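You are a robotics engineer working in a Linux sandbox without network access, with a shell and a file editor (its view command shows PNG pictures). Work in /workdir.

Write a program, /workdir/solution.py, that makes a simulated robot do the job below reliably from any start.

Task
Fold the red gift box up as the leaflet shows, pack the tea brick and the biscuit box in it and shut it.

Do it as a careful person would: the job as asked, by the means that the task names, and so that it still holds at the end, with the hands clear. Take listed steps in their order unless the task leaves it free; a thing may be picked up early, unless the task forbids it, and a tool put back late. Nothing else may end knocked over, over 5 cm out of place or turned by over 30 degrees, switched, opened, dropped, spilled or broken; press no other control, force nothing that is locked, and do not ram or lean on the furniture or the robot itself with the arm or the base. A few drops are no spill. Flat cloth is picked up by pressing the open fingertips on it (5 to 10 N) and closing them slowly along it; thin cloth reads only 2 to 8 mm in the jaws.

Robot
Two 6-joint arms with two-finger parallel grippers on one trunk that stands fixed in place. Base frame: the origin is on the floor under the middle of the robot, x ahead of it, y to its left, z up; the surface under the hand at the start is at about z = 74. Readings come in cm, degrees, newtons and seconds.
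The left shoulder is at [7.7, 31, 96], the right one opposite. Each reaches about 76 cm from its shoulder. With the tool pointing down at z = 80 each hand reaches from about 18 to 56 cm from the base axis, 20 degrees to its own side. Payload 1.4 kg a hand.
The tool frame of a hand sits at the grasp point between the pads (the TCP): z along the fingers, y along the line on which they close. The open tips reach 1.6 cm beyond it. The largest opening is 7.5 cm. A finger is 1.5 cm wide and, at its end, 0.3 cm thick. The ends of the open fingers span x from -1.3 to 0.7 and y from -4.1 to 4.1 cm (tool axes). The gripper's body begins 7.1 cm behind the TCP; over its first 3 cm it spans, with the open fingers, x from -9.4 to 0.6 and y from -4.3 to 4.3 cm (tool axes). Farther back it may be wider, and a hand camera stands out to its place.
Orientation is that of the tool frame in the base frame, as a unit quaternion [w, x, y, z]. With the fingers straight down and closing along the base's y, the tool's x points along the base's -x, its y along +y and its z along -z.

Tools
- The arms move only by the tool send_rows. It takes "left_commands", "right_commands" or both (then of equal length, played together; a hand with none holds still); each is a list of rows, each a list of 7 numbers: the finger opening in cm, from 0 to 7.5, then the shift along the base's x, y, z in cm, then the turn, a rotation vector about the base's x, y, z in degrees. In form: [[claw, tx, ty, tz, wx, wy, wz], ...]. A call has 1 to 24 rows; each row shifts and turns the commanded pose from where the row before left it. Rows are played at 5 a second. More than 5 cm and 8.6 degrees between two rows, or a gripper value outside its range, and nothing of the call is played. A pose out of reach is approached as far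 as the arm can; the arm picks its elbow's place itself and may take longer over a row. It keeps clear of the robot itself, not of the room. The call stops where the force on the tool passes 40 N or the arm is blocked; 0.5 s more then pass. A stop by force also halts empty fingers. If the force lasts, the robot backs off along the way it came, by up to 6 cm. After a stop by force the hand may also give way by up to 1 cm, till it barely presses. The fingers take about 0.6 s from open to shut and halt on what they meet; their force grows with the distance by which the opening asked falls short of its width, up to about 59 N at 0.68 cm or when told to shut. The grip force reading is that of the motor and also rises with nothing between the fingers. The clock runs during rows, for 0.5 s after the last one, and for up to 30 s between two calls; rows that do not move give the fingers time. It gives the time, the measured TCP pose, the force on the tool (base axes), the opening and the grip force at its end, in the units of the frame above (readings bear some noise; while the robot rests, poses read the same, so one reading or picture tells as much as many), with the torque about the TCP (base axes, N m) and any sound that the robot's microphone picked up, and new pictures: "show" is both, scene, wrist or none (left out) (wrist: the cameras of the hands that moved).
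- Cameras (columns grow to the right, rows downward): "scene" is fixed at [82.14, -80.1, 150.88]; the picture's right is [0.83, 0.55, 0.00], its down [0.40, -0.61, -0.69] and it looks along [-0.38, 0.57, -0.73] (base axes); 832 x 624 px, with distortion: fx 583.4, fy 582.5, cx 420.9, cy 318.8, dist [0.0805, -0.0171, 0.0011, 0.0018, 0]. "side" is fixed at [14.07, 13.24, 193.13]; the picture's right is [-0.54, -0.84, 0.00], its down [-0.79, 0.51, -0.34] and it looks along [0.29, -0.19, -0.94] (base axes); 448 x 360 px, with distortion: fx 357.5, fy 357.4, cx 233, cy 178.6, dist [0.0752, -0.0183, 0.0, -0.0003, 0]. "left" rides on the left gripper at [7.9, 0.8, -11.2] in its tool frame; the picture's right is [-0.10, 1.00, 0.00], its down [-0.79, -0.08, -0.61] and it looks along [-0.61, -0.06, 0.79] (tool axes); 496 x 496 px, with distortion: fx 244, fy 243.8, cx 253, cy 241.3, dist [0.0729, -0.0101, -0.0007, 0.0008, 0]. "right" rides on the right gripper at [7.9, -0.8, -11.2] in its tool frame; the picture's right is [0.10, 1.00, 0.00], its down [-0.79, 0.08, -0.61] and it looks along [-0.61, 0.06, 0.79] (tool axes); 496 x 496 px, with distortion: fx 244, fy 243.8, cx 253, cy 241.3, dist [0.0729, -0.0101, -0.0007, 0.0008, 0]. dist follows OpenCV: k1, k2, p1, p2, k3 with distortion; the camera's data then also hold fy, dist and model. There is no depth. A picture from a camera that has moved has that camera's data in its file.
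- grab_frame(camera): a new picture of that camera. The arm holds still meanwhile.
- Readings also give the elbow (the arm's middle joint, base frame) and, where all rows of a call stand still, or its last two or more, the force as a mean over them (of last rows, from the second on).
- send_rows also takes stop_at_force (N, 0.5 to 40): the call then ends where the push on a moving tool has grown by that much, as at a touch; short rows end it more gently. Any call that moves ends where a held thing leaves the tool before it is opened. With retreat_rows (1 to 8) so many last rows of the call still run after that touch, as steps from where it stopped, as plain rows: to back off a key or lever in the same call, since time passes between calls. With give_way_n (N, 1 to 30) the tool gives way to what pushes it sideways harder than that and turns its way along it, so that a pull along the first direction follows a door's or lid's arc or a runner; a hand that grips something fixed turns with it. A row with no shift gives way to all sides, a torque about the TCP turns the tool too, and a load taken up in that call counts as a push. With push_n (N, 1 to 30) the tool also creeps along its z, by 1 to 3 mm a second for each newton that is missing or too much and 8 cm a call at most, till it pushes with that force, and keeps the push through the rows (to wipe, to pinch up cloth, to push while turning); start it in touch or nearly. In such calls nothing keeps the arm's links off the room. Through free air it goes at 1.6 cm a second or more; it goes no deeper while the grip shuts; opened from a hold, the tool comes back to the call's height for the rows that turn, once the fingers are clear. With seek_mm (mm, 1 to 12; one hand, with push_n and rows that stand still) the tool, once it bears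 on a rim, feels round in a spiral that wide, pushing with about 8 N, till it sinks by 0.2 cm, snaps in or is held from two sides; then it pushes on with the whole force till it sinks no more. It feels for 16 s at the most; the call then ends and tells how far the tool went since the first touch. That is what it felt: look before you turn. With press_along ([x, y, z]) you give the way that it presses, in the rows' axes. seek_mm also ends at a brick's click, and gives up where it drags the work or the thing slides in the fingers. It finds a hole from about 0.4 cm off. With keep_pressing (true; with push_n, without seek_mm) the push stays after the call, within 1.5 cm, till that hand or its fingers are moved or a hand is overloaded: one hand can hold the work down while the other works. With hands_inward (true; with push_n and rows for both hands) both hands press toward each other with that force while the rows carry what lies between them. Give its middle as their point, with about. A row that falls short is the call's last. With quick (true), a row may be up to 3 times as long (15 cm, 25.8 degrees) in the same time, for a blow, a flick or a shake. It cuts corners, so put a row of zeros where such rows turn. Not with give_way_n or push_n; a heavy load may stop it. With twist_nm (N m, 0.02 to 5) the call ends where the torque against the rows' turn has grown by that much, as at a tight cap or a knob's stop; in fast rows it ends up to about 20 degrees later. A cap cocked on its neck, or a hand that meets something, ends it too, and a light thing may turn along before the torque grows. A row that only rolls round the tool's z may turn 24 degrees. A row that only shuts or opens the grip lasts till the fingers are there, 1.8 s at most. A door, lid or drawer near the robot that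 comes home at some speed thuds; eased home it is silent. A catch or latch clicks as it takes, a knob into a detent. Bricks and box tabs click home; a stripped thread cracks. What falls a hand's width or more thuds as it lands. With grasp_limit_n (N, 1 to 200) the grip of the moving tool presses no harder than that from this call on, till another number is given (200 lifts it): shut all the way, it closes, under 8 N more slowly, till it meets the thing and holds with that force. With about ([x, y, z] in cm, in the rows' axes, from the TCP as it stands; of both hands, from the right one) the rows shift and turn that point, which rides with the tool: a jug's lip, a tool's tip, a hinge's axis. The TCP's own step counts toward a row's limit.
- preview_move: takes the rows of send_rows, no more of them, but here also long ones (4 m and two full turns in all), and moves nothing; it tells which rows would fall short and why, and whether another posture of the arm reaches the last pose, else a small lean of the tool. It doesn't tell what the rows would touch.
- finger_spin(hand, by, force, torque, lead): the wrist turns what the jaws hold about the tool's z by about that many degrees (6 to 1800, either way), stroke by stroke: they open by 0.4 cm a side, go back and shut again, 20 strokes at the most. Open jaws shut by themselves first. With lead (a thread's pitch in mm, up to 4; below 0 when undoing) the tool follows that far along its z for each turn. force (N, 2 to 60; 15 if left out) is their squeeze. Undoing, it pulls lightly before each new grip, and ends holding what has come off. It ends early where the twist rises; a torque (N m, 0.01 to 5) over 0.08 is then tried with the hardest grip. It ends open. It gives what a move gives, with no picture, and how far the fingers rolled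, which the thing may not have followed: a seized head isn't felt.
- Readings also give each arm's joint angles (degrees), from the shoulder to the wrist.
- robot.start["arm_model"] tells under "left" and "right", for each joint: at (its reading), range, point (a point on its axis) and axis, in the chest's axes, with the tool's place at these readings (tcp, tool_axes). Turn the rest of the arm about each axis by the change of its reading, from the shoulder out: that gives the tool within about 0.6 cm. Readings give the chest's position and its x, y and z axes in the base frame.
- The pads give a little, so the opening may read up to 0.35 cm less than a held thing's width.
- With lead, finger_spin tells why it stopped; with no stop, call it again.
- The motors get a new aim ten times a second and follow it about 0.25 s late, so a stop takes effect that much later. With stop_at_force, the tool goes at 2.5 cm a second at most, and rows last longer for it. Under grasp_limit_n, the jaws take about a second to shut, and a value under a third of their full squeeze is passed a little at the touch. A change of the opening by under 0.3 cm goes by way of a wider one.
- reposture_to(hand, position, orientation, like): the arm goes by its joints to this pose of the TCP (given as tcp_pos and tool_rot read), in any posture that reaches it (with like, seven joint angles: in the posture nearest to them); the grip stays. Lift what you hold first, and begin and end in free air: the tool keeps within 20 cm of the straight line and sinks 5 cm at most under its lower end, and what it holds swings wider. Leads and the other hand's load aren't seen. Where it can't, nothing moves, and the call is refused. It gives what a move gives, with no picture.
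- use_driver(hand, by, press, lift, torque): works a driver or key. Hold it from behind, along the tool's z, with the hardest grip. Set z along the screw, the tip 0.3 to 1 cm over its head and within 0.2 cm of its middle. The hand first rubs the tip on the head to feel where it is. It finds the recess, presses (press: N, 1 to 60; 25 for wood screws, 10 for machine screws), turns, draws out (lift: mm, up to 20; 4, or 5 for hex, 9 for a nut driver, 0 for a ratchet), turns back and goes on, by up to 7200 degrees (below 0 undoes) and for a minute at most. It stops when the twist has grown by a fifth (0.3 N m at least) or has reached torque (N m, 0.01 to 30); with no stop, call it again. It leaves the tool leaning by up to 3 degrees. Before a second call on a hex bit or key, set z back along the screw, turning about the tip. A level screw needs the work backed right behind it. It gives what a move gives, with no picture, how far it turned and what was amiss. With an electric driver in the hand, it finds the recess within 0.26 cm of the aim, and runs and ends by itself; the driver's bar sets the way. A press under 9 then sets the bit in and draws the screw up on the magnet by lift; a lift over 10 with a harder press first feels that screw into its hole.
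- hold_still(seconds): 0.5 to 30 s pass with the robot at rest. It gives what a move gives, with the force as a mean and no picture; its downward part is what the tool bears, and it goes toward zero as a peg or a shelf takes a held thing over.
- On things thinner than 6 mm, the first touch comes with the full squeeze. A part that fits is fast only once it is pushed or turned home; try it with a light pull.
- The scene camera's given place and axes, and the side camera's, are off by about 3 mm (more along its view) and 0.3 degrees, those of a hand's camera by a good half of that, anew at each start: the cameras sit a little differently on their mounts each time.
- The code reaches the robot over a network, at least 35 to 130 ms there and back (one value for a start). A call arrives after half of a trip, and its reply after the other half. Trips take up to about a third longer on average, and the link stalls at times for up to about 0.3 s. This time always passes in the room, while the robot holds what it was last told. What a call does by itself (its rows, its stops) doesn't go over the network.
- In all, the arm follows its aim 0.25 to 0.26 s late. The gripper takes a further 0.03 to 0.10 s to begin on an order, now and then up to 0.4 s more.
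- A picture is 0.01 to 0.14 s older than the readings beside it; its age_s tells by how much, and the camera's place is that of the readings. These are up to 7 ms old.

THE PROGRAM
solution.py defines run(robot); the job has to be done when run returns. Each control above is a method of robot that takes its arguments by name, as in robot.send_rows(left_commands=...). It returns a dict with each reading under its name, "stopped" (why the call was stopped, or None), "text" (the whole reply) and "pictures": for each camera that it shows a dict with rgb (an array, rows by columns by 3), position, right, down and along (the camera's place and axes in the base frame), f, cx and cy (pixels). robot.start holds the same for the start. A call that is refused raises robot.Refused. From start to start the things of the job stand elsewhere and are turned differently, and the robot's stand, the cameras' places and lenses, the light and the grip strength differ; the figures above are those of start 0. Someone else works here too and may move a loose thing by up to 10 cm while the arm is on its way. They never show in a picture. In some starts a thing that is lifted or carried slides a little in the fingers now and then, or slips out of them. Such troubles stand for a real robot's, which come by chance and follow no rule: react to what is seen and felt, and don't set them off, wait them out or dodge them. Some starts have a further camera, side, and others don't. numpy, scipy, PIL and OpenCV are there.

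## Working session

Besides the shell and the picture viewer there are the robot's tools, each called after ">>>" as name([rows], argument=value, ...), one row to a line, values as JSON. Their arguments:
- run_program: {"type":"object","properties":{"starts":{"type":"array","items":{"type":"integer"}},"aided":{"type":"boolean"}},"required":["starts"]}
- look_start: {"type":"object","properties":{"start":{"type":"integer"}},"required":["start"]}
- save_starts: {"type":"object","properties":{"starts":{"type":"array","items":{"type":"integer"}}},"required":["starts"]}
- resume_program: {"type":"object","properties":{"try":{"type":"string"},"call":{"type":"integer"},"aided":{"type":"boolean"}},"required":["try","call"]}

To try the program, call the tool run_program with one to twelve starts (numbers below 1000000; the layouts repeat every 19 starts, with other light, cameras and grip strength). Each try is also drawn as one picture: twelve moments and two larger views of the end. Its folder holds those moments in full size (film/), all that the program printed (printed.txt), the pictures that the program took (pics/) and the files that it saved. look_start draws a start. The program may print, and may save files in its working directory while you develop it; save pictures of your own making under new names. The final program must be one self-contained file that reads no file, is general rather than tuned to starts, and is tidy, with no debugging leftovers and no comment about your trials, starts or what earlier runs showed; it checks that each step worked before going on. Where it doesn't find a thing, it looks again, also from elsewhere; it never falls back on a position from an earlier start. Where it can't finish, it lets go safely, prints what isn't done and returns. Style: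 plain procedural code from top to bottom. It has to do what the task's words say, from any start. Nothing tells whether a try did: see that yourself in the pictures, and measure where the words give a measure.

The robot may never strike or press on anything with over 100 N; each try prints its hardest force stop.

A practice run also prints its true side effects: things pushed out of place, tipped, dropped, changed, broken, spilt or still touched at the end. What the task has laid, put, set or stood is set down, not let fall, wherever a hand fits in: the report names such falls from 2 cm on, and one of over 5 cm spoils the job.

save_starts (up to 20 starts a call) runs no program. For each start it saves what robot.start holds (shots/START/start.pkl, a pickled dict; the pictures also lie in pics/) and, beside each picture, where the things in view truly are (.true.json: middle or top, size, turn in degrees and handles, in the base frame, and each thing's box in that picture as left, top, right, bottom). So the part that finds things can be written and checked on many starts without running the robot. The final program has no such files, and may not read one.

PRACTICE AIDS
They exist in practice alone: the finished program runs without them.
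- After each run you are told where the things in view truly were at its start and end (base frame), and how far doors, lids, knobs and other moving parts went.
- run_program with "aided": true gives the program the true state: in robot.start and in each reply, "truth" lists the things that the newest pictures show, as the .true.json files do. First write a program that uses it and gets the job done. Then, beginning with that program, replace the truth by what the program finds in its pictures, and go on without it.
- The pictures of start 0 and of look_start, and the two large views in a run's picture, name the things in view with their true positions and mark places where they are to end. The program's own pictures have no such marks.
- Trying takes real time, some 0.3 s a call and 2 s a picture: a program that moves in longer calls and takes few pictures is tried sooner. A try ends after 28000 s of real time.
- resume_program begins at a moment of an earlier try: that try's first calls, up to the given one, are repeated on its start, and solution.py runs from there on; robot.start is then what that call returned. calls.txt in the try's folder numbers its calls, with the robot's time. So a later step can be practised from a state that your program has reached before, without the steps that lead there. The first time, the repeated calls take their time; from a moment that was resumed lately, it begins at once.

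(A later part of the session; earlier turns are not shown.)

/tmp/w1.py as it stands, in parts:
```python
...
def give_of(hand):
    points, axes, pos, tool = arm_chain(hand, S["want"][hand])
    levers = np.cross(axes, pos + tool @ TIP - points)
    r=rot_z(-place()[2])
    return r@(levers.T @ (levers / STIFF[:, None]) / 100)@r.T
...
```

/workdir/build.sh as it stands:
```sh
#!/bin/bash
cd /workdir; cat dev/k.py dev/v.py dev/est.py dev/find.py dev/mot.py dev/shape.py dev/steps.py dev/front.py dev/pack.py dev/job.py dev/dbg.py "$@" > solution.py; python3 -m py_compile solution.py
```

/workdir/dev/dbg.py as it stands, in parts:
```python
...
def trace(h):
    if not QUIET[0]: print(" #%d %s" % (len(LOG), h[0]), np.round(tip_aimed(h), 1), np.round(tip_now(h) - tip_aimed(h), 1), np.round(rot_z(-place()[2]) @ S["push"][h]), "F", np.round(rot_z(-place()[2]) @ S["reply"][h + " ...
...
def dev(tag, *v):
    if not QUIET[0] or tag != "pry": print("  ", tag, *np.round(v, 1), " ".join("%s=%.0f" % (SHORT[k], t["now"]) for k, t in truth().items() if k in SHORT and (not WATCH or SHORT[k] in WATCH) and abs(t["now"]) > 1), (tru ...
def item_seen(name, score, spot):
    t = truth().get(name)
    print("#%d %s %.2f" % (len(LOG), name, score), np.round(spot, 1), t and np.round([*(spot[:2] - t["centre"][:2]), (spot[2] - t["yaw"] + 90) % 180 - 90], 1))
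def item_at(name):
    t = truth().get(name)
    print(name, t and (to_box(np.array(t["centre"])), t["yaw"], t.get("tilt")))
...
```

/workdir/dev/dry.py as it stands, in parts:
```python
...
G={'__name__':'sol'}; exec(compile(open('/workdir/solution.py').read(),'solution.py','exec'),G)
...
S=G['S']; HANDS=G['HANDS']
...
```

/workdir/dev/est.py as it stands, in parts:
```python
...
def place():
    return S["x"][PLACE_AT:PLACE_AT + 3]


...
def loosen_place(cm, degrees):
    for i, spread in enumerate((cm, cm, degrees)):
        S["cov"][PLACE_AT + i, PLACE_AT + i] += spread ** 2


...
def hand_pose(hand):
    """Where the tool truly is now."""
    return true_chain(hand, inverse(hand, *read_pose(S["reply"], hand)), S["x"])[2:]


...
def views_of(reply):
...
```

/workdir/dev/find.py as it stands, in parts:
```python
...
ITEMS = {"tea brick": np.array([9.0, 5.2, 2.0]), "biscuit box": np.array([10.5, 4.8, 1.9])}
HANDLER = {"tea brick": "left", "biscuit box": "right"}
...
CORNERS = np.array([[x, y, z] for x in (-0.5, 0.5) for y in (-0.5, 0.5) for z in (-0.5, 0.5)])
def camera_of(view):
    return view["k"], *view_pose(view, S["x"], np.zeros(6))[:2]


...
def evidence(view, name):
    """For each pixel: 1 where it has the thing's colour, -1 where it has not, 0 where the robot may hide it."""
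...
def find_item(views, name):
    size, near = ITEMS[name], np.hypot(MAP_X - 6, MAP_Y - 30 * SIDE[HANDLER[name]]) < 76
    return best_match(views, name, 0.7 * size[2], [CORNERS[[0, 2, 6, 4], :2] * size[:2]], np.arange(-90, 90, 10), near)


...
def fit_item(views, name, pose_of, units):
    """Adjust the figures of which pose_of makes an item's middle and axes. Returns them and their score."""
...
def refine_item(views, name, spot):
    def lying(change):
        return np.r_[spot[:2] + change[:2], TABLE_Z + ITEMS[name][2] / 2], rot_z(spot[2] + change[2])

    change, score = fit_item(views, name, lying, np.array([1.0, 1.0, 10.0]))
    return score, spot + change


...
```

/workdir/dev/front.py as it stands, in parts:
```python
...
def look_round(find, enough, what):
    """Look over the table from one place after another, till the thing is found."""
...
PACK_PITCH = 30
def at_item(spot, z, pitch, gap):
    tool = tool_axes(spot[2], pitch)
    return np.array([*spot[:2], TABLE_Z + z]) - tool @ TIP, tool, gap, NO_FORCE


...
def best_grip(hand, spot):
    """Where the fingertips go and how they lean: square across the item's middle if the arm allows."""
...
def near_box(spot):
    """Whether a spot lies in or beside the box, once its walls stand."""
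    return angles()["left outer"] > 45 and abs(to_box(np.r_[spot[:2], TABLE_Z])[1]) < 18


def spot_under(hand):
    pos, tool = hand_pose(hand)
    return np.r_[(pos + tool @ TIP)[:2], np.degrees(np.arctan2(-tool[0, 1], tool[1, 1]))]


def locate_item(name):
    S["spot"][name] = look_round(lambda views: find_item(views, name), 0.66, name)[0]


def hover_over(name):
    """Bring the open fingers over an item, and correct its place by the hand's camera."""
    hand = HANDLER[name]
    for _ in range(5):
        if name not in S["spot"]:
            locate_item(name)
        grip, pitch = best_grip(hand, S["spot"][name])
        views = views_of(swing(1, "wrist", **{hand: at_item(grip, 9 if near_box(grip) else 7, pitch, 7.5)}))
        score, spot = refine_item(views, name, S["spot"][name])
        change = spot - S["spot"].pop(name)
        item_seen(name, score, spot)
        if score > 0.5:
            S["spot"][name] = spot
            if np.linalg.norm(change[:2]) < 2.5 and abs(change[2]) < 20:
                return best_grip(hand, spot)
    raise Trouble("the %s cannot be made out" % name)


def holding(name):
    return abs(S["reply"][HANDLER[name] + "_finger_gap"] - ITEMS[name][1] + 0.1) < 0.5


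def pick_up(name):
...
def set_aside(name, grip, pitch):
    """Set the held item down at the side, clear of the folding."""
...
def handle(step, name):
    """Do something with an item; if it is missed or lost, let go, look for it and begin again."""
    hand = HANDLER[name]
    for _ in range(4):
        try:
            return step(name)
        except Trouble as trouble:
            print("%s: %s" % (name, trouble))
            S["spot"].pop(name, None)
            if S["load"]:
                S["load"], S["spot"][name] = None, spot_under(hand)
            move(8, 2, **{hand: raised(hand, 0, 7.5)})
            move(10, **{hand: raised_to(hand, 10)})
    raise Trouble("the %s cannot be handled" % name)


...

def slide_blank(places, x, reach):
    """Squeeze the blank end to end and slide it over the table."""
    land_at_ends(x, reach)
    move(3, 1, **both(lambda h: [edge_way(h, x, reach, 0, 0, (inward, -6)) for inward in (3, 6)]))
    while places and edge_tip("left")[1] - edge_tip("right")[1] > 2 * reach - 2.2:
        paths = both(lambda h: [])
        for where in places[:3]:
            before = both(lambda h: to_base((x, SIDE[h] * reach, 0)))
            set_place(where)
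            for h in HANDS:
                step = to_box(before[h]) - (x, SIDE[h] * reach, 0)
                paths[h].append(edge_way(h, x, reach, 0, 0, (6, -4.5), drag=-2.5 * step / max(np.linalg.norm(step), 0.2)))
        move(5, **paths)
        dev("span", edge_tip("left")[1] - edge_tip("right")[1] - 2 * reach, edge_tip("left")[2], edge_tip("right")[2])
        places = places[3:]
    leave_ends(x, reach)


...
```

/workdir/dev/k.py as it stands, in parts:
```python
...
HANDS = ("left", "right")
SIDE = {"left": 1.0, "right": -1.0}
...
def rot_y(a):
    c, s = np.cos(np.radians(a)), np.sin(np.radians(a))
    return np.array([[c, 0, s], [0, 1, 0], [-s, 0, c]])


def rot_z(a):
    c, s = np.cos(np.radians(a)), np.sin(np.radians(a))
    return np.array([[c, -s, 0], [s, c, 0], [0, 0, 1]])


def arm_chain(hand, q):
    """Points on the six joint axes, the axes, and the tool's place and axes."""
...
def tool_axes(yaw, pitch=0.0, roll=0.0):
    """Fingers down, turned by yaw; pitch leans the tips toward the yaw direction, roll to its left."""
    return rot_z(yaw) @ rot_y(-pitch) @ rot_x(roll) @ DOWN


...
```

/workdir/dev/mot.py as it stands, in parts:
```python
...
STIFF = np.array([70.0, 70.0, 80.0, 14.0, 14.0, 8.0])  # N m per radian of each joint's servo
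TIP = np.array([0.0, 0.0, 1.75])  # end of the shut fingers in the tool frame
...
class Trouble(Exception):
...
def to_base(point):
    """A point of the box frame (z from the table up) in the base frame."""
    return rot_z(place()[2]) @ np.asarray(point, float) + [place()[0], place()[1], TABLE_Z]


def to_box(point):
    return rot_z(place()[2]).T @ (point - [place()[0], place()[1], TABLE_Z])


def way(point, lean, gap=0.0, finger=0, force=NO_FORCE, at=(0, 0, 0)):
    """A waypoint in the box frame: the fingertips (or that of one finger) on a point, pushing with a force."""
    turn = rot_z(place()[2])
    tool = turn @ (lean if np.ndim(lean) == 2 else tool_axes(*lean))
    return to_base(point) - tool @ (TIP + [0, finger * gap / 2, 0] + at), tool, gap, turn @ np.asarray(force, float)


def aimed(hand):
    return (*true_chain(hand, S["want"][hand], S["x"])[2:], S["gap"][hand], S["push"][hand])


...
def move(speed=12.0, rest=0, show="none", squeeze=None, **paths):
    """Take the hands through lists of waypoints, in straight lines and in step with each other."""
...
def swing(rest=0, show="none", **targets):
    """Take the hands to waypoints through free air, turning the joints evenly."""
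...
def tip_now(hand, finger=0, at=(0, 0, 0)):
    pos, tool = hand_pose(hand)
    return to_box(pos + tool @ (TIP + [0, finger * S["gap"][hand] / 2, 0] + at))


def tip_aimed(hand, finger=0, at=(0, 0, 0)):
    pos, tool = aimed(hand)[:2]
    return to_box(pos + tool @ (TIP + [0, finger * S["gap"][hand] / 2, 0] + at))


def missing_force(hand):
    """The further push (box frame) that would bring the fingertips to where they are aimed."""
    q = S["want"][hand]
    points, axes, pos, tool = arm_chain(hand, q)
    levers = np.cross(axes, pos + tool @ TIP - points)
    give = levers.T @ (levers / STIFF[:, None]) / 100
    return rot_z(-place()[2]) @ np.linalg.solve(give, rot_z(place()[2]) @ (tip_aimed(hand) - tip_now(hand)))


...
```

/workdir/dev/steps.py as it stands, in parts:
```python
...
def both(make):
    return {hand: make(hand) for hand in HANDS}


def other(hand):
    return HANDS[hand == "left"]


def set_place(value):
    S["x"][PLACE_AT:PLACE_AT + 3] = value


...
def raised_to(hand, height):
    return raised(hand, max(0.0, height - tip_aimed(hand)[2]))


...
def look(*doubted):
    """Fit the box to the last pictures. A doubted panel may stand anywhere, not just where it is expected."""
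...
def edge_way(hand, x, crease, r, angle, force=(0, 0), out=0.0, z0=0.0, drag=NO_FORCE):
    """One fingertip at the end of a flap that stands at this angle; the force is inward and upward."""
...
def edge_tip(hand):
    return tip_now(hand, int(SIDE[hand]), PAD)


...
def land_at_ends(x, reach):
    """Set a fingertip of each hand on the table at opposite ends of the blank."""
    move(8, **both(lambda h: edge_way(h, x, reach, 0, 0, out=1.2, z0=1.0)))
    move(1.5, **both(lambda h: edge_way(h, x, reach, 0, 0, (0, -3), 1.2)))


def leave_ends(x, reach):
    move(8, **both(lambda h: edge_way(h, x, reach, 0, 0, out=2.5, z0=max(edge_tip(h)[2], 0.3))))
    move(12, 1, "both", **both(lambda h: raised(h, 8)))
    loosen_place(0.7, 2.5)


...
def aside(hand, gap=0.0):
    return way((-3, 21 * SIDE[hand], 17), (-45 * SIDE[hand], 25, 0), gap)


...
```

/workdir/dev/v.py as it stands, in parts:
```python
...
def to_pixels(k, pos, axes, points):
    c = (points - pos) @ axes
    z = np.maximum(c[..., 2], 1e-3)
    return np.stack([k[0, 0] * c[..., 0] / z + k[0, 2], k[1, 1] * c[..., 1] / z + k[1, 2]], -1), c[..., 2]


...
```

```bash
cd /workdir; cat dev/est.py; cat dev/L.py
```

```text
# ---------------------------------------------------------------- what is known, and how well
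# One state vector holds the errors of both arms (joint offsets, mount of the arm, mount of its
# camera), those of the fixed cameras, the box's place and the angle of every crease.
ARM_AT = {"left": 0, "right": 18}
CAMERA_AT = {"scene": 36, "side": 42}
PLACE_AT = 48
ANGLE_AT = {name: 50 + i for i, name in enumerate(NAMES) if i}
STATE_SIZE = 50 + len(NAMES)
RAD = np.pi / 180
S = {}


def descends(name, root):
    return name == root or (PANELS[name][0] is not None and descends(PANELS[name][0], root))


RIDES_ON = np.array([[descends(name, root) for root in NAMES[1:]] for name in NAMES], float)


def begin(robot):
    arm = [0.7, 0.7, 0.7, 2.8, 2.8, 2.8, 1.2, 0.9, 0.5, 0.3, 0.4, 0.3, 0.17, 0.12, 0.17, 0.2, 0.25, 0.15]
    fixed = [0.4, 0.4, 0.4, 0.3, 0.3, 0.3]
    S.clear()
    S.update(robot=robot, reply=robot.start, load=None, shut=False, clicks=0, tries=0, spot={}, cut_short=set(), x=np.zeros(STATE_SIZE),
             cov=np.diag(np.array(arm * 2 + fixed * 2 + [2.0, 2.0, 3.0] + [0.05] * (len(NAMES) - 1)) ** 2),
             aim={h: read_pose(robot.start, h) for h in HANDS},
             want={h: read_joints(robot.start, h) for h in HANDS},
             drag={h: np.zeros(6) for h in HANDS},
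             push={h: np.zeros(3) for h in HANDS},
             extra={h: np.zeros(3) for h in HANDS},
             gap={h: 7.5 for h in HANDS})


def place():
    return S["x"][PLACE_AT:PLACE_AT + 3]


def angles(x=None):
    x = S["x"] if x is None else x
    return {name: x[i] for name, i in ANGLE_AT.items()}


def expect(index, value, spread):
    """Forget what was known of one figure of the state and put a guess in its place."""
    S["x"][index] = value
    S["cov"][index, :] = S["cov"][:, index] = 0.0
    S["cov"][index, index] = spread ** 2


def loosen_place(cm, degrees):
    for i, spread in enumerate((cm, cm, degrees)):
        S["cov"][PLACE_AT + i, PLACE_AT + i] += spread ** 2


def turned(rotvec):
    return Rot.from_rotvec(np.asarray(rotvec) * RAD).as_matrix()


def joint_slack(hand, q, x):
    """True joint angles less the read ones: offsets, and sag and play under the arm's weight."""
    points, axes, _, tool = arm_chain(hand, q)
    masses = ((1, (points[1] + points[2]) / 2, 1.3), (2, (points[2] + points[3]) / 2, 1.0),
              (3, (points[3] + points[4]) / 2, 0.45), (5, points[4] + tool @ [0.6, 0, 4.8], 1.1))
    load = np.zeros(6)
    for last, centre, kg in masses:
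        arm = centre - points[:last + 1]
        load[:last + 1] += (arm[:, 0] * axes[:last + 1, 1] - arm[:, 1] * axes[:last + 1, 0]) * kg * 0.0981
    slack = np.array([0, 0.05, 0, 0.3, 0.3, 0.3]) * load + np.array([0, 0, 0, 0.13, 0.13, 0.13]) * np.tanh(load / 0.1)
    slack[0] = -0.15 * S["drag"][hand][0]
    return x[ARM_AT[hand]:ARM_AT[hand] + 6] + slack


def arm_mount(hand, x):
    i = ARM_AT[hand]
    r = turned(x[i + 9:i + 12] + [0, -0.7, 0])
    foot = np.array([6.0, 30.0 * SIDE[hand], 96.0])
    return r, foot - r @ foot + x[i + 6:i + 9]


def true_chain(hand, q, x):
    points, axes, pos, tool = arm_chain(hand, q + joint_slack(hand, q, x))
    r, t = arm_mount(hand, x)
    return points @ r.T + t, axes @ r.T, r @ pos + t, r @ tool


def joints_for(hand, pos, tool):
    """The joint readings at which the tool truly has this pose."""
    r, t = arm_mount(hand, S["x"])
    q = inverse(hand, r.T @ (pos - t), r.T @ tool)
    return q - joint_slack(hand, q, S["x"])


def hand_pose(hand):
    """Where the tool truly is now."""
    return true_chain(hand, inverse(hand, *read_pose(S["reply"], hand)), S["x"])[2:]


def screws(points, axes):
    """Twists (per degree) of turns about axes through points, one to a column."""
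    return np.vstack([np.cross(points, axes).T, np.asarray(axes).T]) * RAD


def shifts(axes):
    return np.vstack([np.asarray(axes).T, np.zeros((3, len(axes)))])


def view_pose(view, x, wobble):
    """A camera's true place and axes, and how they move with the state and with its own wobble."""
    name = view["name"]
    moves = np.zeros((6, STATE_SIZE))
    if name in HANDS:
        i = ARM_AT[name]
        points, axes, tcp, tool = true_chain(name, view["q"], x)
        pos = tcp + tool @ (view["mount pos"] + x[i + 12:i + 15])
        frame = tool @ turned(x[i + 15:i + 18]) @ view["mount axes"]
        moves[:, i:i + 18] = np.hstack([screws(points, axes), shifts(np.eye(3)), screws([points[0]] * 3, np.eye(3)),
                                        shifts(tool.T), screws([pos] * 3, tool.T)])
    else:
        i = CAMERA_AT[name]
        pos, frame = view["pos"] + x[i:i + 3], turned(x[i + 3:i + 6]) @ view["axes"]
        moves[:, i:i + 6] = np.hstack([shifts(np.eye(3)), screws([pos] * 3, np.eye(3))])
    own = np.hstack([shifts(np.eye(3)), screws([pos] * 3, np.eye(3))])
    return pos + wobble[:3], turned(wobble[3:]) @ frame, moves, own


def views_of(reply):
    views = []
    for name, pic in reply["pictures"].items():
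        view = make_view(pic)
        view.update(name=name, shown=0, found=0)
        view["wobble"] = np.array([0.06] * 3 + [0.13] * 3) if name in HANDS else np.full(6, 0.01)
        if name in HANDS:
            pos, tool = read_pose(reply, name)
            view.update({"q": inverse(name, pos, tool), "mount pos": tool.T @ (view["pos"] - pos),
                         "mount axes": tool.T @ view["axes"]})
        view["wood"] = wood_colour(view)
        views.append(view)
    return views


def edge_terms(view, x, wobble, cov, least, most):
    """Offsets between the box's outline and the picture's edges, and their derivatives."""
    pos, axes, moves, own = view_pose(view, x, wobble)
    frames = panel_frames(x[PLACE_AT:PLACE_AT + 3], angles(x))
    index, uv, normal = silhouette(view, pos, axes, frames)
    if len(index) < 4:
        return None
    panel = RIM_PANEL[index]
    world = carried(frames, panel, RIM_POINT[index])
    c = (world - pos) @ axes
    g = np.stack([normal[:, 0], normal[:, 1], -np.sum(normal * c[:, :2], 1) / c[:, 2]], 1)
    g = (g * view["k"][0, 0] / c[:, 2:]) @ axes.T
    wrench = np.hstack([g, np.cross(world, g)])
    jac = -wrench @ moves
    jac[:, PLACE_AT:PLACE_AT + 3] = wrench @ np.hstack([shifts(np.eye(3)[:2]), screws([frames["floor"][1]], [[0, 0, 1]])])
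    pivots = [frames[n][0] @ [*PANELS[n][1], 0] + frames[n][1] for n in NAMES[1:]]
    creases = [frames[n][0] @ [*PANELS[n][2], 0] for n in NAMES[1:]]
    jac[:, PLACE_AT + 3:] = (wrench @ screws(pivots, creases)) * RIDES_ON[panel]
    doubt = np.sqrt(np.sum((jac @ cov) * jac, 1))
    reach = np.clip(3 * doubt + 2, least, most)
    offset = find_edges(view, uv, normal, int(np.ceil(reach.max())))
    ok = np.abs(np.nan_to_num(offset, nan=1e3)) <= reach
    shown = np.all([np.abs(sample(evidence(view, "box"), uv + side * normal)) > 0.5 for side in (-4, 4)], 0)
    view["shown"], view["found"] = shown.sum(), np.sum(shown & ok & (np.abs(offset) < 1.5))
    return offset[ok], jac[ok], -wrench[ok] @ own, reach[ok]


def fit_views(views, steps=(60, 45, 30, 20, 12, 8, 5, 3, 3)):
    """Bring the state into line with the outline of the box in these views. Returns the share of it found."""
    n = STATE_SIZE
    size = n + 6 * len(views)
    prior = np.zeros((size, size))
    prior[:n, :n] = np.linalg.inv(S["cov"])
    prior[n:, n:] = np.diag(np.concatenate([v["wobble"] for v in views]) ** -2.0)
    start = np.r_[S["x"], np.zeros(size - n)]
    x = start.copy()
    for most in steps:
        info, pull = prior.copy(), prior @ (start - x)
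        for k, view in enumerate(views):
            own = slice(n + 6 * k, n + 6 * k + 6)
            terms = edge_terms(view, x[:n], x[own], S["cov"], 3, most)
            if terms:
                offset, jac, jac_own, reach = terms
                full = np.zeros((len(offset), size))
                full[:, :n], full[:, own] = jac, jac_own
                scale = np.maximum(reach / 4, 0.7)
                weight = 0.15 / (scale ** 2 + offset ** 2)
                info += full.T @ (full * weight[:, None])
                pull += full.T @ (weight * offset)
        x += np.linalg.solve(info, pull)
    S["x"], S["cov"] = x[:n], np.linalg.inv(info)[:n, :n]
    return sum(view["found"] for view in views) / max(sum(view["shown"] for view in views), 1)
import sys; sys.path.insert(0,'/workdir/dev')
for f in ('k','v','est','find','mot','shape','steps','front','pack','job','dbg'): exec(open(f'/workdir/dev/{f}.py').read())
from common import load,montage,loadpic
def getlog(run): return pickle.load(open(f'/workdir/runs/{run}/log.pkl','rb'))
def setstate(e):
    for k in ("want", "drag", "aim", "push", "gap", "x", "cov"): S[k] = e[k]
    S['reply']=e['r']
class R_: pass
def start_state(st):
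    r=R_(); r.start=load(st%19); begin(r)
def entry_for(L,run,n):
    """log entry of picture number n, with its pictures put back"""
    import glob,os
    pics={os.path.basename(f)[4:-4]:loadpic(f[:-4]) for f in glob.glob(f'/workdir/runs/{run}/pics/{n:03d}_*.png')}
    h=next(k for k in pics if k in HANDS)
    def d(l):
        p,t=read_pose(l['r'],h); return np.linalg.norm(p+t@[7.9,.8*SIDE[h],-11.2]-pics[h]['position'])
    c=[i for i,l in enumerate(L) if d(l)<0.12]; i=min(c,key=lambda i:abs(i+1-n))
    return i,dict(L[i],r=dict(L[i]['r'],pictures=pics))
def picture_map(L,run):
    """call number -> picture number"""
    import glob,os,json
    out={}; last=-1
    nums=sorted({int(os.path.basename(f)[:3]) for f in glob.glob(f'/workdir/runs/{run}/pics/*.png')})
    for n in nums[1:]:
        cams={h:json.load(open(f'/workdir/runs/{run}/pics/{n:03d}_{h}.json'))['position'] for h in HANDS if os.path.exists(f'/workdir/runs/{run}/pics/{n:03d}_{h}.json')}
        for i in range(last+1,len(L)):
            if all(np.linalg.norm(read_pose(L[i]['r'],h)[0]+read_pose(L[i]['r'],h)[1]@[7.9,.8*SIDE[h],-11.2]-c)<0.15 for h,c in cams.items()):
                out[i+1]=n; last=i; break
    return out
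def with_pics(L,run,call,M):
    import glob,os
    pics={os.path.basename(f)[4:-4]:loadpic(f[:-4]) for f in glob.glob(f'/workdir/runs/{run}/pics/{M[call]:03d}_*.png')}
    setstate(dict(L[call-1],r=dict(L[call-1]['r'],pictures=pics))); S['x']=S['x'].copy(); S['cov']=S['cov'].copy()
    return views_of(S['reply'])
def overlay(V,name='box',crop=True):
    ims=[]
    for v in V:
        k,pos,axes=camera_of(v); m=box_mask(v,pos,axes,panel_frames(place(),angles())); im=np.clip(v['rgb']*1.3,0,255).astype(np.uint8); ev=evidence(v,name)
        e=np.stack([np.clip(ev,0,1)*255,np.clip(-ev,0,1)*120,np.clip(-ev,0,1)*120],-1).astype(np.uint8)
        for a in (im,e): cv2.drawContours(a,cv2.findContours(m,cv2.RETR_LIST,cv2.CHAIN_APPROX_NONE)[0],-1,(0,255,0),1)
        ys,xs=np.nonzero(m)
        if crop and len(ys):
            c=(ys.min()+ys.max())//2,(xs.min()+xs.max())//2; r=max(np.ptp(ys),np.ptp(xs))//2+30
            im,e=[cv2.resize(cv2.copyMakeBorder(a,400,400,400,400,0)[c[0]+400-r:c[0]+400+r,c[1]+400-r:c[1]+400+r],(300,300),interpolation=cv2.INTER_AREA) for a in (im,e)]
        ims.append(np.vstack([im,e]))
    return ims
def picture_map(L,run):
    import glob,os
    return {n:n for n in sorted({int(os.path.basename(f)[:3]) for f in glob.glob(f'/workdir/runs/{run}/pics/*.png')})[1:]}
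def logtext(run): return open(f'/workdir/runs/{run}/log.txt').read()
def picture_map(L,run):
    import glob,os,json
    nums=sorted({int(os.path.basename(f)[:3]) for f in glob.glob(f'/workdir/runs/{run}/pics/*.png')})[1:]
    calls=[i+1 for i,l in enumerate(L) if l.get('shown')]
    if calls: return dict(zip(calls,nums))
    cams={n:{h:json.load(open(f'/workdir/runs/{run}/pics/{n:03d}_{h}.json'))['position'] for h in HANDS if os.path.exists(f'/workdir/runs/{run}/pics/{n:03d}_{h}.json')} for n in nums}
    out={}
    for i,l in enumerate(L):
        at={h:read_pose(l['r'],h)[0]+read_pose(l['r'],h)[1]@[7.9,.8*SIDE[h],-11.2] for h in HANDS}
        c=[n for n in nums if i-3<=n<=i+50 and all(np.linalg.norm(at[h]-p)<0.13 for h,p in cams[n].items())]
        if c: out[i+1]=min(c,key=lambda n:(round(sum(np.linalg.norm(at[h]-p) for h,p in cams[n].items())/len(cams[n])/.04),abs(n-1.08*i)))
    return out
```

```bash
cd /workdir; cp dev/front.py dev/front_065.py; cp dev/pack.py dev/pack_065.py; cp dev/steps.py dev/steps_065.py; python3 - <<'E'
import re
def sub(f,a,b):
    t=open(f).read(); assert t.count(a)==1,(f,a,t.count(a)); open(f,'w').write(t.replace(a,b))
sub('dev/mot.py','''def missing_force(hand):
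    """The further push (box frame) that would bring the fingertips to where they are aimed."""
    q = S["want"][hand]
    points, axes, pos, tool = arm_chain(hand, q)
    levers = np.cross(axes, pos + tool @ TIP - points)
    give = levers.T @ (levers / STIFF[:, None]) / 100
    return rot_z(-place()[2]) @ np.linalg.solve(give, rot_z(place()[2]) @ (tip_aimed(hand) - tip_now(hand)))
''','''def give_of(hand):
    """The cm by which the fingertips yield to a newton, as a matrix in the box frame."""
    points, axes, pos, tool = arm_chain(hand, S["want"][hand])
    levers = np.cross(axes, pos + tool @ TIP - points) @ rot_z(place()[2])
    return levers.T @ (levers / STIFF[:, None]) / 100


def missing_force(hand):
    """The further push (box frame) that would bring the fingertips to where they are aimed."""
    return np.linalg.solve(give_of(hand), tip_aimed(hand) - tip_now(hand))
''')
sub('dev/front.py','''def slide_blank(places, x, reach):
    """Squeeze the blank end to end and slide it over the table."""
    land_at_ends(x, reach)
    move(3, 1, **both(lambda h: [edge_way(h, x, reach, 0, 0, (inward, -6)) for inward in (3, 6)]))
    while places and edge_tip("left")[1] - edge_tip("right")[1] > 2 * reach - 2.2:
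        paths = both(lambda h: [])
        for where in places[:3]:
            before = both(lambda h: to_base((x, SIDE[h] * reach, 0)))
            set_place(where)
            for h in HANDS:
                step = to_box(before[h]) - (x, SIDE[h] * reach, 0)
                paths[h].append(edge_way(h, x, reach, 0, 0, (6, -4.5), drag=-2.5 * step / max(np.linalg.norm(step), 0.2)))
        move(5, **paths)
        dev("span", edge_tip("left")[1] - edge_tip("right")[1] - 2 * reach, edge_tip("left")[2], edge_tip("right")[2])
        places = places[3:]
    leave_ends(x, reach)
''','''def rise(hand):
    """How much of its hold on the table a fingertip loses for each newton that it pushes inward in vain."""
    give = give_of(hand)
    return -SIDE[hand] * give[2, 1] / give[2, 2]


def clamp_ends(x, reach):
    """The fingertip that lifts more easily stands still, and the other pushes the blank up against it."""
    land_at_ends(x, reach)
    firm = max(HANDS, key=rise)
    set_place(np.r_[to_base((0, edge_tip(firm)[1] - SIDE[firm] * reach, 0))[:2], place()[2]])
    move(2.5, **{firm: edge_way(firm, x, reach, 0, 0, (2, -5)), other(firm): edge_way(other(firm), x, reach, 0, 0, (5, -4))})
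    move(3, 1, **both(lambda h: edge_way(h, x, reach, 0, 0, (6, -5))))
    dev("clamp " + firm, edge_tip("left")[1] - edge_tip("right")[1] - 2 * reach, edge_tip("left")[2], edge_tip("right")[2], *map(rise, HANDS))


def slide_blank(places, x, reach):
    """Squeeze the blank end to end and slide it over the table, as long as it stays between the fingertips."""
    clamp_ends(x, reach)
    while places and edge_tip("left")[1] - edge_tip("right")[1] > 2 * reach - 1.7:
        paths = both(lambda h: [])
        for where in places[:2]:
            before = both(lambda h: to_base((x, SIDE[h] * reach, 0)))
            set_place(where)
            for h in HANDS:
                step = to_box(before[h]) - (x, SIDE[h] * reach, 0)
                force = 6, -4.5 - 3 * max(rise(h) - 0.6, 0)
                paths[h].append(edge_way(h, x, reach, 0, 0, force, drag=-2.5 * step / max(np.linalg.norm(step), 0.2)))
        move(5, **paths)
        dev("span", edge_tip("left")[1] - edge_tip("right")[1] - 2 * reach, edge_tip("left")[2], edge_tip("right")[2])
        places = places[2:]
    leave_ends(x, reach)
''')
sub('dev/front.py','''        if name not in S["spot"]:
            locate_item(name)
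        grip, pitch = best_grip(hand, S["spot"][name])
        views = views_of(swing(1, "wrist", **{hand: at_item(grip, 9 if near_box(grip) else 7, pitch, 7.5)}))
        score, spot = refine_item(views, name, S["spot"][name])
        change = spot - S["spot"].pop(name)
        item_seen(name, score, spot)
        if score > 0.5:
            S["spot"][name] = spot
            if np.linalg.norm(change[:2]) < 2.5 and abs(change[2]) < 20:
                return best_grip(hand, spot)
''','''        last = S["spot"].pop(name) if name in S["spot"] else locate_item(name)
        grip, pitch = best_grip(hand, last)
        views = views_of(swing(1, "wrist", **{hand: at_item(grip, 9 if near_box(grip) else 7, pitch, 7.5)}))
        score, spot = refine_item(views, name, last)
        item_seen(name, score, spot)
        if score > 0.5:
            if np.linalg.norm(spot[:2] - last[:2]) < 2.5 and abs(spot[2] - last[2]) < 20:
                return best_grip(hand, spot)
            S["spot"][name] = spot
''')
sub('dev/front.py','''    S["spot"][name] = look_round(lambda views: find_item(views, name), 0.66, name)[0]''','''    return look_round(lambda views: find_item(views, name), 0.66, name)[0]''')
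sub('dev/front.py','''            S["spot"].pop(name, None)
''','')
E
cat > dev/pack.py <<'E'


# ---------------------------------------------------------------- packing
PACKED = {"tea brick": 3.0, "biscuit box": -3.4}  # side by side across the box, end on to the back wall
OVER_WALLS = 12.5  # an item that has swung down in the fingers still clears the walls


def lie_in_hand(name, views):
    """How far the held item's middle lies ahead of the fingertips and above them."""
    pos, tool = hand_pose(HANDLER[name])
    level = tool @ tool_axes(0, PACK_PITCH).T

    def held(figures):
        return pos + tool @ TIP + level @ (figures[:3] + (0, 0, 0.15)), level @ rot_y(figures[3])

    figures, score = fit_item(views, name, held, np.array([1.0, 0.1, 0.07, 0.6]))
    any_lie = fit_item(views, name, held, np.array([1.0, 0.1, 0.4, 15.0]))[1]
    dev("in hand", *figures, score * 100, any_lie * 100)
    if any_lie > score + 0.2:
        raise Trouble("the %s has slid in the fingers" % name)
    return figures[:3] if score > 0.4 else np.array([0.4, 0, 0])


def lower_into_box(name):
    """Lower the held item between the walls, move it up to the back wall and set it on the floor."""
    hand, middle = HANDLER[name], np.array([0.4, PACKED[name]])

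    def over(z, gap=0.0, force=0.0):
        return way((*middle, z), (0, PACK_PITCH, 0), gap, force=(0, 0, -force))

    move(10, 1, "wrist", **{hand: over(OVER_WALLS)})
    if not holding(name):
        raise Trouble("the %s slipped" % name)
    loosen_place(0.3, 1.0)
    look()
    offset = lie_in_hand(name, views_of(S["reply"]))
    middle[0] -= offset[0]
    for _ in range(3):
        move(6, 1, **{hand: over(8.6)})
        middle -= 0.7 * (tip_now(hand) - tip_aimed(hand))[:2] * (1, 0)
        move(4, **{hand: over(5.0 - offset[2])})
        trace(hand)
        if tip_now(hand)[2] < 6.0 - offset[2]:
            break
        middle[0] += 0.5
    else:
        raise Trouble("the %s does not pass between the walls" % name)
    move(6, **{hand: over(2.3 - offset[2])})
    middle[0] = 1.3 - offset[0] - (tip_now(hand) - tip_aimed(hand))[0]
    move(3, **{hand: over(2.1 - offset[2])})
    move(2, 1, **{hand: over(1.2 - offset[2], force=2)})
    trace(hand)
    if not holding(name) or tip_now(hand)[2] > 2.0 - offset[2]:
        raise Trouble("the %s did not reach the floor of the box" % name)
    S["load"] = None
    move(6, 1, **{hand: over(1.2 - offset[2], ITEMS[name][1] + 0.9)})
    move(10, **{hand: over(9.5, ITEMS[name][1] + 0.9)})


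def see_packed(name):
    """Look down into the box and make sure that the item lies there."""
    hand = HANDLER[name]
    for x, z, pitch in ((-4, 12, 10), (-3, 10, 5)):
        view, = views_of(move(12, 1, "wrist", **{hand: way((x, PACKED[name], z), (0, pitch, 0), 7.5)}))
        rim = np.array([to_base((*corner, 6.6)) for corner in CORNERS[[0, 2, 6, 4], :2] * (11.2, 17.8)])
        uv = np.round(np.clip(to_pixels(*camera_of(view), rim)[0], -2000, 2000)).astype(np.int32)
        view[name] = evidence(view, name) * cv2.fillConvexPoly(np.zeros_like(view["red"]), uv, 1.0)
        spot = np.r_[to_base((0.9, PACKED[name], 0))[:2], place()[2]]
        score, found = refine_item([view], name, spot)
        item_seen(name, score, found)
        if score > 0.25:
            return
    S["spot"][name] = spot
    raise Trouble("the %s is not to be seen in the box" % name)


def see_box(hand):
    swing(1, "both", **{hand: aside(hand)})
    loosen_place(0.7, 2.0)
    look()


def pack(name):
    """Carry an item over the side wall into the box. If it does not go in, take it back."""
    hand, s = HANDLER[name], SIDE[HANDLER[name]]
    way_in = [way((x, y * s, z), (0, PACK_PITCH, 0)) for x, y, z in ((0, 25, 2.6), (-3.5, 20, OVER_WALLS), (-3.5, 8, OVER_WALLS))]
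    grip, pitch = pick_up(name)
    if pitch != PACK_PITCH and not near_box(grip):
        set_aside(name, grip, pitch)
        grip, pitch = pick_up(name)
    try:
        move(12, **{hand: at_item(grip, OVER_WALLS, pitch, 0.0) if near_box(grip) else way_in})
        lower_into_box(name)
    except Trouble:
        if S["load"] and holding(name):
            move(8, **{hand: [raised_to(hand, OVER_WALLS)] + way_in[::-1]})
            set_aside(name, spot_under(hand), PACK_PITCH)
            see_box(hand)
        raise
    see_packed(name)
    see_box(hand)
    item_at(name)
E
./build.sh; cat dev/dry.py | sed -n 1,144p
```

```text
# kinematic dry run of solution.py: python3 dev/dry.py [start]
import cv2,sys,pickle,numpy as np,os,json,glob,io,contextlib
sys.path.insert(0,'/workdir/dev'); import common
os.makedirs('/tmp/dry',exist_ok=True); os.chdir('/tmp/dry')
G={'__name__':'sol'}; exec(compile(open('/workdir/solution.py').read(),'solution.py','exec'),G)
st=int(sys.argv[1]) if len(sys.argv)>1 else 18
S=G['S']; HANDS=G['HANDS']
names=['upper']*len(G['UPPER_ARM'])+['fore']*len(G['FOREARM'])+['wrist']*len(G['WRIST_BALLS'])+['grip']*len(G['GRIPPER'])+['finger']*200
class Mock:
    class Refused(Exception): pass
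    def __init__(s):
        s.start=common.load(st); s.start['truth']=list(common.truth(st).values()); s.n=0; s.cmd=None
    def hold_still(s,seconds):
        r=dict(S['reply']); r['time_s']+=seconds; return r
    def send_rows(s,show='none',**k):
        rows={h:np.array(k.get(h+'_commands',[])) for h in HANDS}; n=max(len(v) for v in rows.values())
        if s.cmd is None: s.cmd=AIM0
        w0=names.index('wrist')
        for i in range(n):
            B=[]
            for h in HANDS:
                p,t=s.cmd[h]
                if len(rows[h]): s.cmd[h]=p,t=p+rows[h][i,1:4],G['turned'](rows[h][i,4:])@t
                q=G['inverse'](h,p,t); B.append(G['arm_balls'](h,q,rows[h][i,0] if len(rows[h]) else S['gap'][h]))
                b=B[-1][w0:]; d=np.hypot(np.maximum(b[:,0]-16,0),np.maximum(b[:,2]-84,0))-b[:,3]
                if d.min()<2.2: W['CMDBEAM',SRC[0]]=min(W.get(('CMDBEAM',SRC[0]),(99,)),(round(d.min(),1),h,names[w0+d.argmin()],i))
                if G['joint_room'](q)<-1.5: W['CMDLIM',SRC[0]]=(-9,h,np.round(q))
            d=np.linalg.norm(B[0][:,None,:3]-B[1][None,:,:3],axis=2)-B[0][:,None,3]-B[1][None,:,3]
            u,v=np.unravel_index(d.argmin(),d.shape)
            if d.min()<2.0: W['CMD',SRC[0]]=min(W.get(('CMD',SRC[0]),(99,)),(round(d.min(),1),names[u],names[v],i))
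        s.n+=1; r=dict(S['reply']); r['pictures']={}; r['stopped']=None
        for h in HANDS:
            q=S['want'][h]; p,t=G['forward'](h,q); x,y,z,w=G['Rot'].from_matrix(t).as_quat()
            r[h+'_tcp_pos']=p; r[h+'_tool_rot']=[w,x,y,z]; r[h+'_joint angles']=np.insert(q,2,0); r[h+'_finger_gap']=S['gap'][h]
        r['time_s']+=0.6+0.2*len(k.get('left_commands',k.get('right_commands')))
        return r
play0=G['play']; W={}; SRC=['']; AIM0={}
def play(tracks,*a,**k):
    n=len(next(iter(tracks.values()))); worst=(99,); low=(99,); beam=(99,)
    for i in range(n):
        B=[]
        for h in HANDS:
            q,g=tracks[h][i][:2] if h in tracks else (S['want'][h],S['gap'][h])
            b=G['arm_balls'](h,q+G['joint_slack'](h,q,S['x']),g); R,t=G['arm_mount'](h,S['x']); b[:,:3]=b[:,:3]@R.T+t; B.append(b)
            z=b[:,2]-b[:,3]-74; j=z.argmin(); nf=names.index('finger')
            if sys._getframe(1).f_code.co_name=='swing' and h in tracks and z.min()<3: W['DIP',str(sys._getframe(2).f_lineno)]=(round(z.min(),1),h,i,n)
            j=z[:nf].argmin(); low=min(low,(round(z[j],1),h,names[j],i))
            w=names.index('wrist'); d=np.hypot(np.maximum(b[w:,0]-16,0),np.maximum(b[w:,2]-84,0))-b[w:,3]; beam=min(beam,(round(d.min(),1),h,names[w+d.argmin()],i))
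        d=np.linalg.norm(B[0][:,None,:3]-B[1][None,:,:3],axis=2)-B[0][:,None,3]-B[1][None,:,3]
        u,v=np.unravel_index(d.argmin(),d.shape); worst=min(worst,(round(d.min(),1),names[u],names[v],i))
    cards={}
    fr=G['panel_frames'](G['place'](),G['angles']())
    for h in tracks:
      for q,g,_ in tracks[h][::-3][:3]:
        b=true_balls(h,q,g); tcp,tool=G['true_chain'](h,q,S['x'])[2:]; far=np.nonzero(((b[:,:3]-tcp)@tool[:,2]<-1.5))[0]
        for nm,(R,t) in fr.items():
            loc=(b[far,:3]-t)@R; poly=np.array(G['PANELS'][nm][3],np.float32)
            for j in np.nonzero(abs(loc[:,2])<b[far,3]+1.5)[0]:
                o=max(0,-cv2.pointPolygonTest(poly,(float(loc[j,0]),float(loc[j,1])),True)); d=np.hypot(o,loc[j,2])-b[far[j],3]-.15
                if names[far[j]]=='finger' and nm.startswith(h) and any(w in nm for w in ('ear','outer','top','inner')): continue
                cards[nm]=min(cards.get(nm,(99,)),(round(d,1),h,names[far[j]],nm,round(G['angles']().get(nm,0))))
    card=min(cards.values(),default=(99,))
    fr=sys._getframe(2)
    while fr.f_code.co_name in ('press','nudge','play2'): fr=fr.f_back
    line=fr.f_lineno; src=open('/workdir/solution.py').read().split('\n')[line-1].strip()[:70]
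    SRC[0]=src
    if not AIM0: AIM0.update(S['aim'])
    for tag,v,lim in (('ARMS',worst,2.5),('TABLE',low,1.0),('BEAM',beam,3.0),('CARD',card,0.8)):
        if v[0]<lim: W[tag,src]=min(W.get((tag,src),(99,)),(*v,'of',n))
    return play0(tracks,*a,**k)
G['play']=play
HOLD=[]; press0=G['press']; play1=play
def press(hand,point,lean,force,*a,**k):
    press0(hand,point,lean,force,*a,**k); HOLD.append(dict(hand=hand,point=point,lean=lean,force=force,q=S['want'][hand].copy(),x=S['x'].copy(),B=[],fr=[G['panel_frames'](G['place'](),G['angles']())]))
def play2(tracks,*a,**k):
    if HOLD and np.allclose(HOLD[-1]['q'],S['want'][HOLD[-1]['hand']]) and HOLD[-1]['hand'] not in tracks:
        for h,tr in tracks.items():
            for q,g,f in tr[::-4]: HOLD[-1]['B'].append(true_balls(h,q,g))
        HOLD[-1]['fr'].append(G['panel_frames'](G['place'](),G['angles']()))
    return play1(tracks,*a,**k)
def true_balls(h,q,g):
    b=G['arm_balls'](h,q+G['joint_slack'](h,q,S['x']),g); R,t=G['arm_mount'](h,S['x']); b[:,:3]=b[:,:3]@R.T+t; return b
def card_points(fr):
    out=[]
    for nm,(R,t) in fr.items():
        poly=np.array(G['PANELS'][nm][3],np.float32); lo,hi=poly.min(0),poly.max(0)
        g=[(x,y,0) for x in np.linspace(lo[0],hi[0],int((hi[0]-lo[0])/1)+2) for y in np.linspace(lo[1],hi[1],int((hi[1]-lo[1])/1)+2) if cv2.pointPolygonTest(poly,(float(x),float(y)),True)>-.05]
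        p=np.array(g)@R.T+t; out.append(p[p[:,2]>74.6])
    return np.vstack(out)
def search():
    from scipy.spatial import cKDTree
    for H in HOLD:
        S['x']=H['x']
        if os.environ.get('PT') and abs(H['point'][0]-float(os.environ['PT']))>.7: continue
        if H['point'][0]<-8:
            c=G['to_base']((-5.9,0,.15)); Rz=G['rot_z'](G['place']()[2]); f0=H['fr'][0]; H['fr']=[]
            for a in (30,48):
                R=Rz@G['rot_y'](-a)@Rz.T
                H['fr']+=[{n:(R@r,c+R@(t-c)) for n,(r,t) in f0.items() if 'front' not in n}]*2
        h=H['hand']; B=np.unique(np.round(np.vstack(H['B'])*2)/2,axis=0); trees=[(r,cKDTree(B[B[:,3]==r,:3])) for r in np.unique(B[:,3])]
        ct=cKDTree(np.vstack([card_points(f) for f in H['fr'][::2]]+[[[0,0,0]]])); res=[]; w=names.index('wrist'); nf=names.index('finger')
        def score(lean):
            wp=G['way']((*H['point'],.5),lean); q=G['joints_for'](h,*wp[:2]); room=G['joint_room'](q)
            if room<5: return None
            b=true_balls(h,q,0); far=(b[:,:3]-wp[0])@wp[1][:,2]<-1.5
            arms=min((t.query(b[:,:3])[0]-r-b[:,3]).min() for r,t in trees); card=(ct.query(b[far,:3])[0]-b[far,3]).min()
            c=G['arm_balls'](h,q+G['lead_for'](h,q,np.array([0,0,-H['force']])),0); beam=min((np.hypot(np.maximum(u[w:,0]-16,0),np.maximum(u[w:,2]-84,0))-u[w:,3]).min() for u in (b,c)); tab=(b[:nf,2]-b[:nf,3]-74).min()
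            tilt=np.degrees(np.arccos(-wp[1][2,2]))
            return (round(min(arms-3,(card-1.2)*1.5,beam-3.2,tab-1.5,2)-tilt/60,2),lean,np.round([arms,card,beam,tab,room],1))
        for yaw in range(-150,151,15):
            for p in range(-30,41,10):
                for r in range(-40,41,10):
                    v=score((yaw,p,r)) if np.hypot(p,r)<46 else None
                    if v: res.append(v)
        res.sort(key=lambda v:-v[0]); print(h,H['point'],'now',score(H['lean']),*[score(eval(l)) for l in os.environ.get('LEANS','').split()],'\n    best',*res[:8],sep='\n')
if '-h' in sys.argv: G['press']=press; G['play']=play2
G['fit_views']=lambda views,**k:1.0
G['DRY']=True; G['cover']=lambda v,c:0.0
TR=common.truth(st); rng=np.random.default_rng(int(os.environ.get('SEED',0))); JIT=float(os.environ.get('JIT',0))
def jit():
    a=rng.uniform(0,6.283); return JIT*np.array([np.cos(a),np.sin(a),0])
B0=np.array([*TR['red gift box']['centre'][:2],TR['red gift box']['yaw']+90])+jit()*float(os.environ.get('BJ',0))
I0={n:np.array([*TR[n]['centre'][:2],TR[n]['yaw']])+jit() for n in G['ITEMS']}
G['find_blank']=lambda v:(0.9,B0)
G['find_item']=lambda v,n:(0.9,I0[n])
G['refine_item']=lambda v,n,s:(0.9,s.copy())
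G['holding']=lambda n:True; G['lie_in_hand']=lambda n,v:np.array([.4,0,0])
if os.path.exists('/workdir/dev/drymock.py'): exec(open('/workdir/dev/drymock.py').read())
CAL=float(os.environ.get('CAL',0))
if CAL:
    begin0=G['begin']
    def begin(r):
        begin0(r); sd=np.sqrt(np.diag(S['cov']))[:36]*np.tile([.6,.6,.6,1,1,1,.7,.6,.6]+[.5]*9,2); S['x'][:36]=CAL*np.clip(rng.normal(size=36),-1.8,1.8)*sd
    G['begin']=begin; G['WORK_PLACE']=G['WORK_PLACE']+CAL*rng.uniform(-1,1,3)*[.9,.9,2.5]
m=Mock(); buf=io.StringIO()
with contextlib.redirect_stdout(buf): G['run'](m)
for l in buf.getvalue().split('\n'):
    if 'TROUBLE' in l or ': ' in l or '-v' in sys.argv: print(l)
print('dry calls',m.n,'time',round(S['reply']['time_s']))
for (tag,src),v in [kv for kv in sorted(W.items(),key=lambda kv:kv[1][0]) if '-f' in sys.argv or not (kv[0][0]=='CARD' and kv[1][2]=='finger')][:10]: print(tag,*v,'|',src)
if '-h' in sys.argv: search()

for k,v in G['EASED'].items():
    if v[0]>1.5: print('EASED',*k,*v)
```

```bash
cd /workdir; ls dev/drymock.py 2>/dev/null; cat >> dev/drymock.py <<'E'
def _sp(name):
    for x, z, pitch in ((-4, 12, 10), (-3, 10, 5)):
        G['move'](12, 1, "wrist", **{G['HANDLER'][name]: G['way']((x, G['PACKED'][name], z), (0, pitch, 0), 7.5)})
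G['see_packed']=_sp
E
cat dev/drymock.py | head -20; (python3 dev/dry.py 10 -f > /tmp/d10.txt 2>&1 & python3 dev/dry.py 3 > /tmp/d3.txt 2>&1 ; wait); cat /tmp/d10.txt /tmp/d3.txt | cut -c1-200
```

```text
def _sp(name):
    for x, z, pitch in ((-4, 12, 10), (-3, 10, 5)):
        G['move'](12, 1, "wrist", **{G['HANDLER'][name]: G['way']((x, G['PACKED'][name], z), (0, pitch, 0), 7.5)})
G['see_packed']=_sp
dry calls 331 time 687
CARD -1.2 right finger tuck 52 of 10 | move(10, **{hand: [held(a, 0) for a in stops(depth, 0.52 * depth, 12)]
CARD -1.1 right finger tuck 100 of 7 | move(8, **{hand: [held(a, 0) for a in (angle - 20, angle - 10, angle)]
CARD -0.6 left finger left wing 0 of 5 | move(10, 2, **{hand: held(5, 0)})
CARD -0.5 left finger front 87 of 5 | move(10, 3, **{hand: at(3.6, 0)})
CARD -0.5 left finger front 87 of 3 | move(10, **{hand: at(3.6, 0, 14)})
CARD -0.5 left finger tuck 0 of 4 | move(6, 2, **{hand: pinch(0.0)})
CARD -0.5 left finger front 87 of 7 | move(10, 1, **{hand: [raised(hand, 0), raised(hand, 0, gap)]})
CARD -0.4 right finger lid 0 of 9 | move(8, **{stop: [behind_box(stop, 2), behind_box(stop, 0)], hand: roo
CARD -0.3 left finger left wing 52 of 12 | move(12, **{hand: [held(a, 0) for a in stops(105, 52, 15)]})
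CARD -0.3 right finger tuck 0 of 6 | move(10, 3, **{hand: held(0, 0)})
dry calls 334 time 693
CARD 0.4 right grip right front ear 88 of 2 | press(other(hand), (-0.3, -5.2 * s), (0, 27, 9 * s), 15)
CARD 0.4 right grip right front ear 88 of 7 | move(14, **both(lambda h: [raised(h, 0), raised_to(h, 9.5)]))
BEAM 2.9 left grip 4 of 5 | move(8, **{hand: behind(low, out=1.6)})
```

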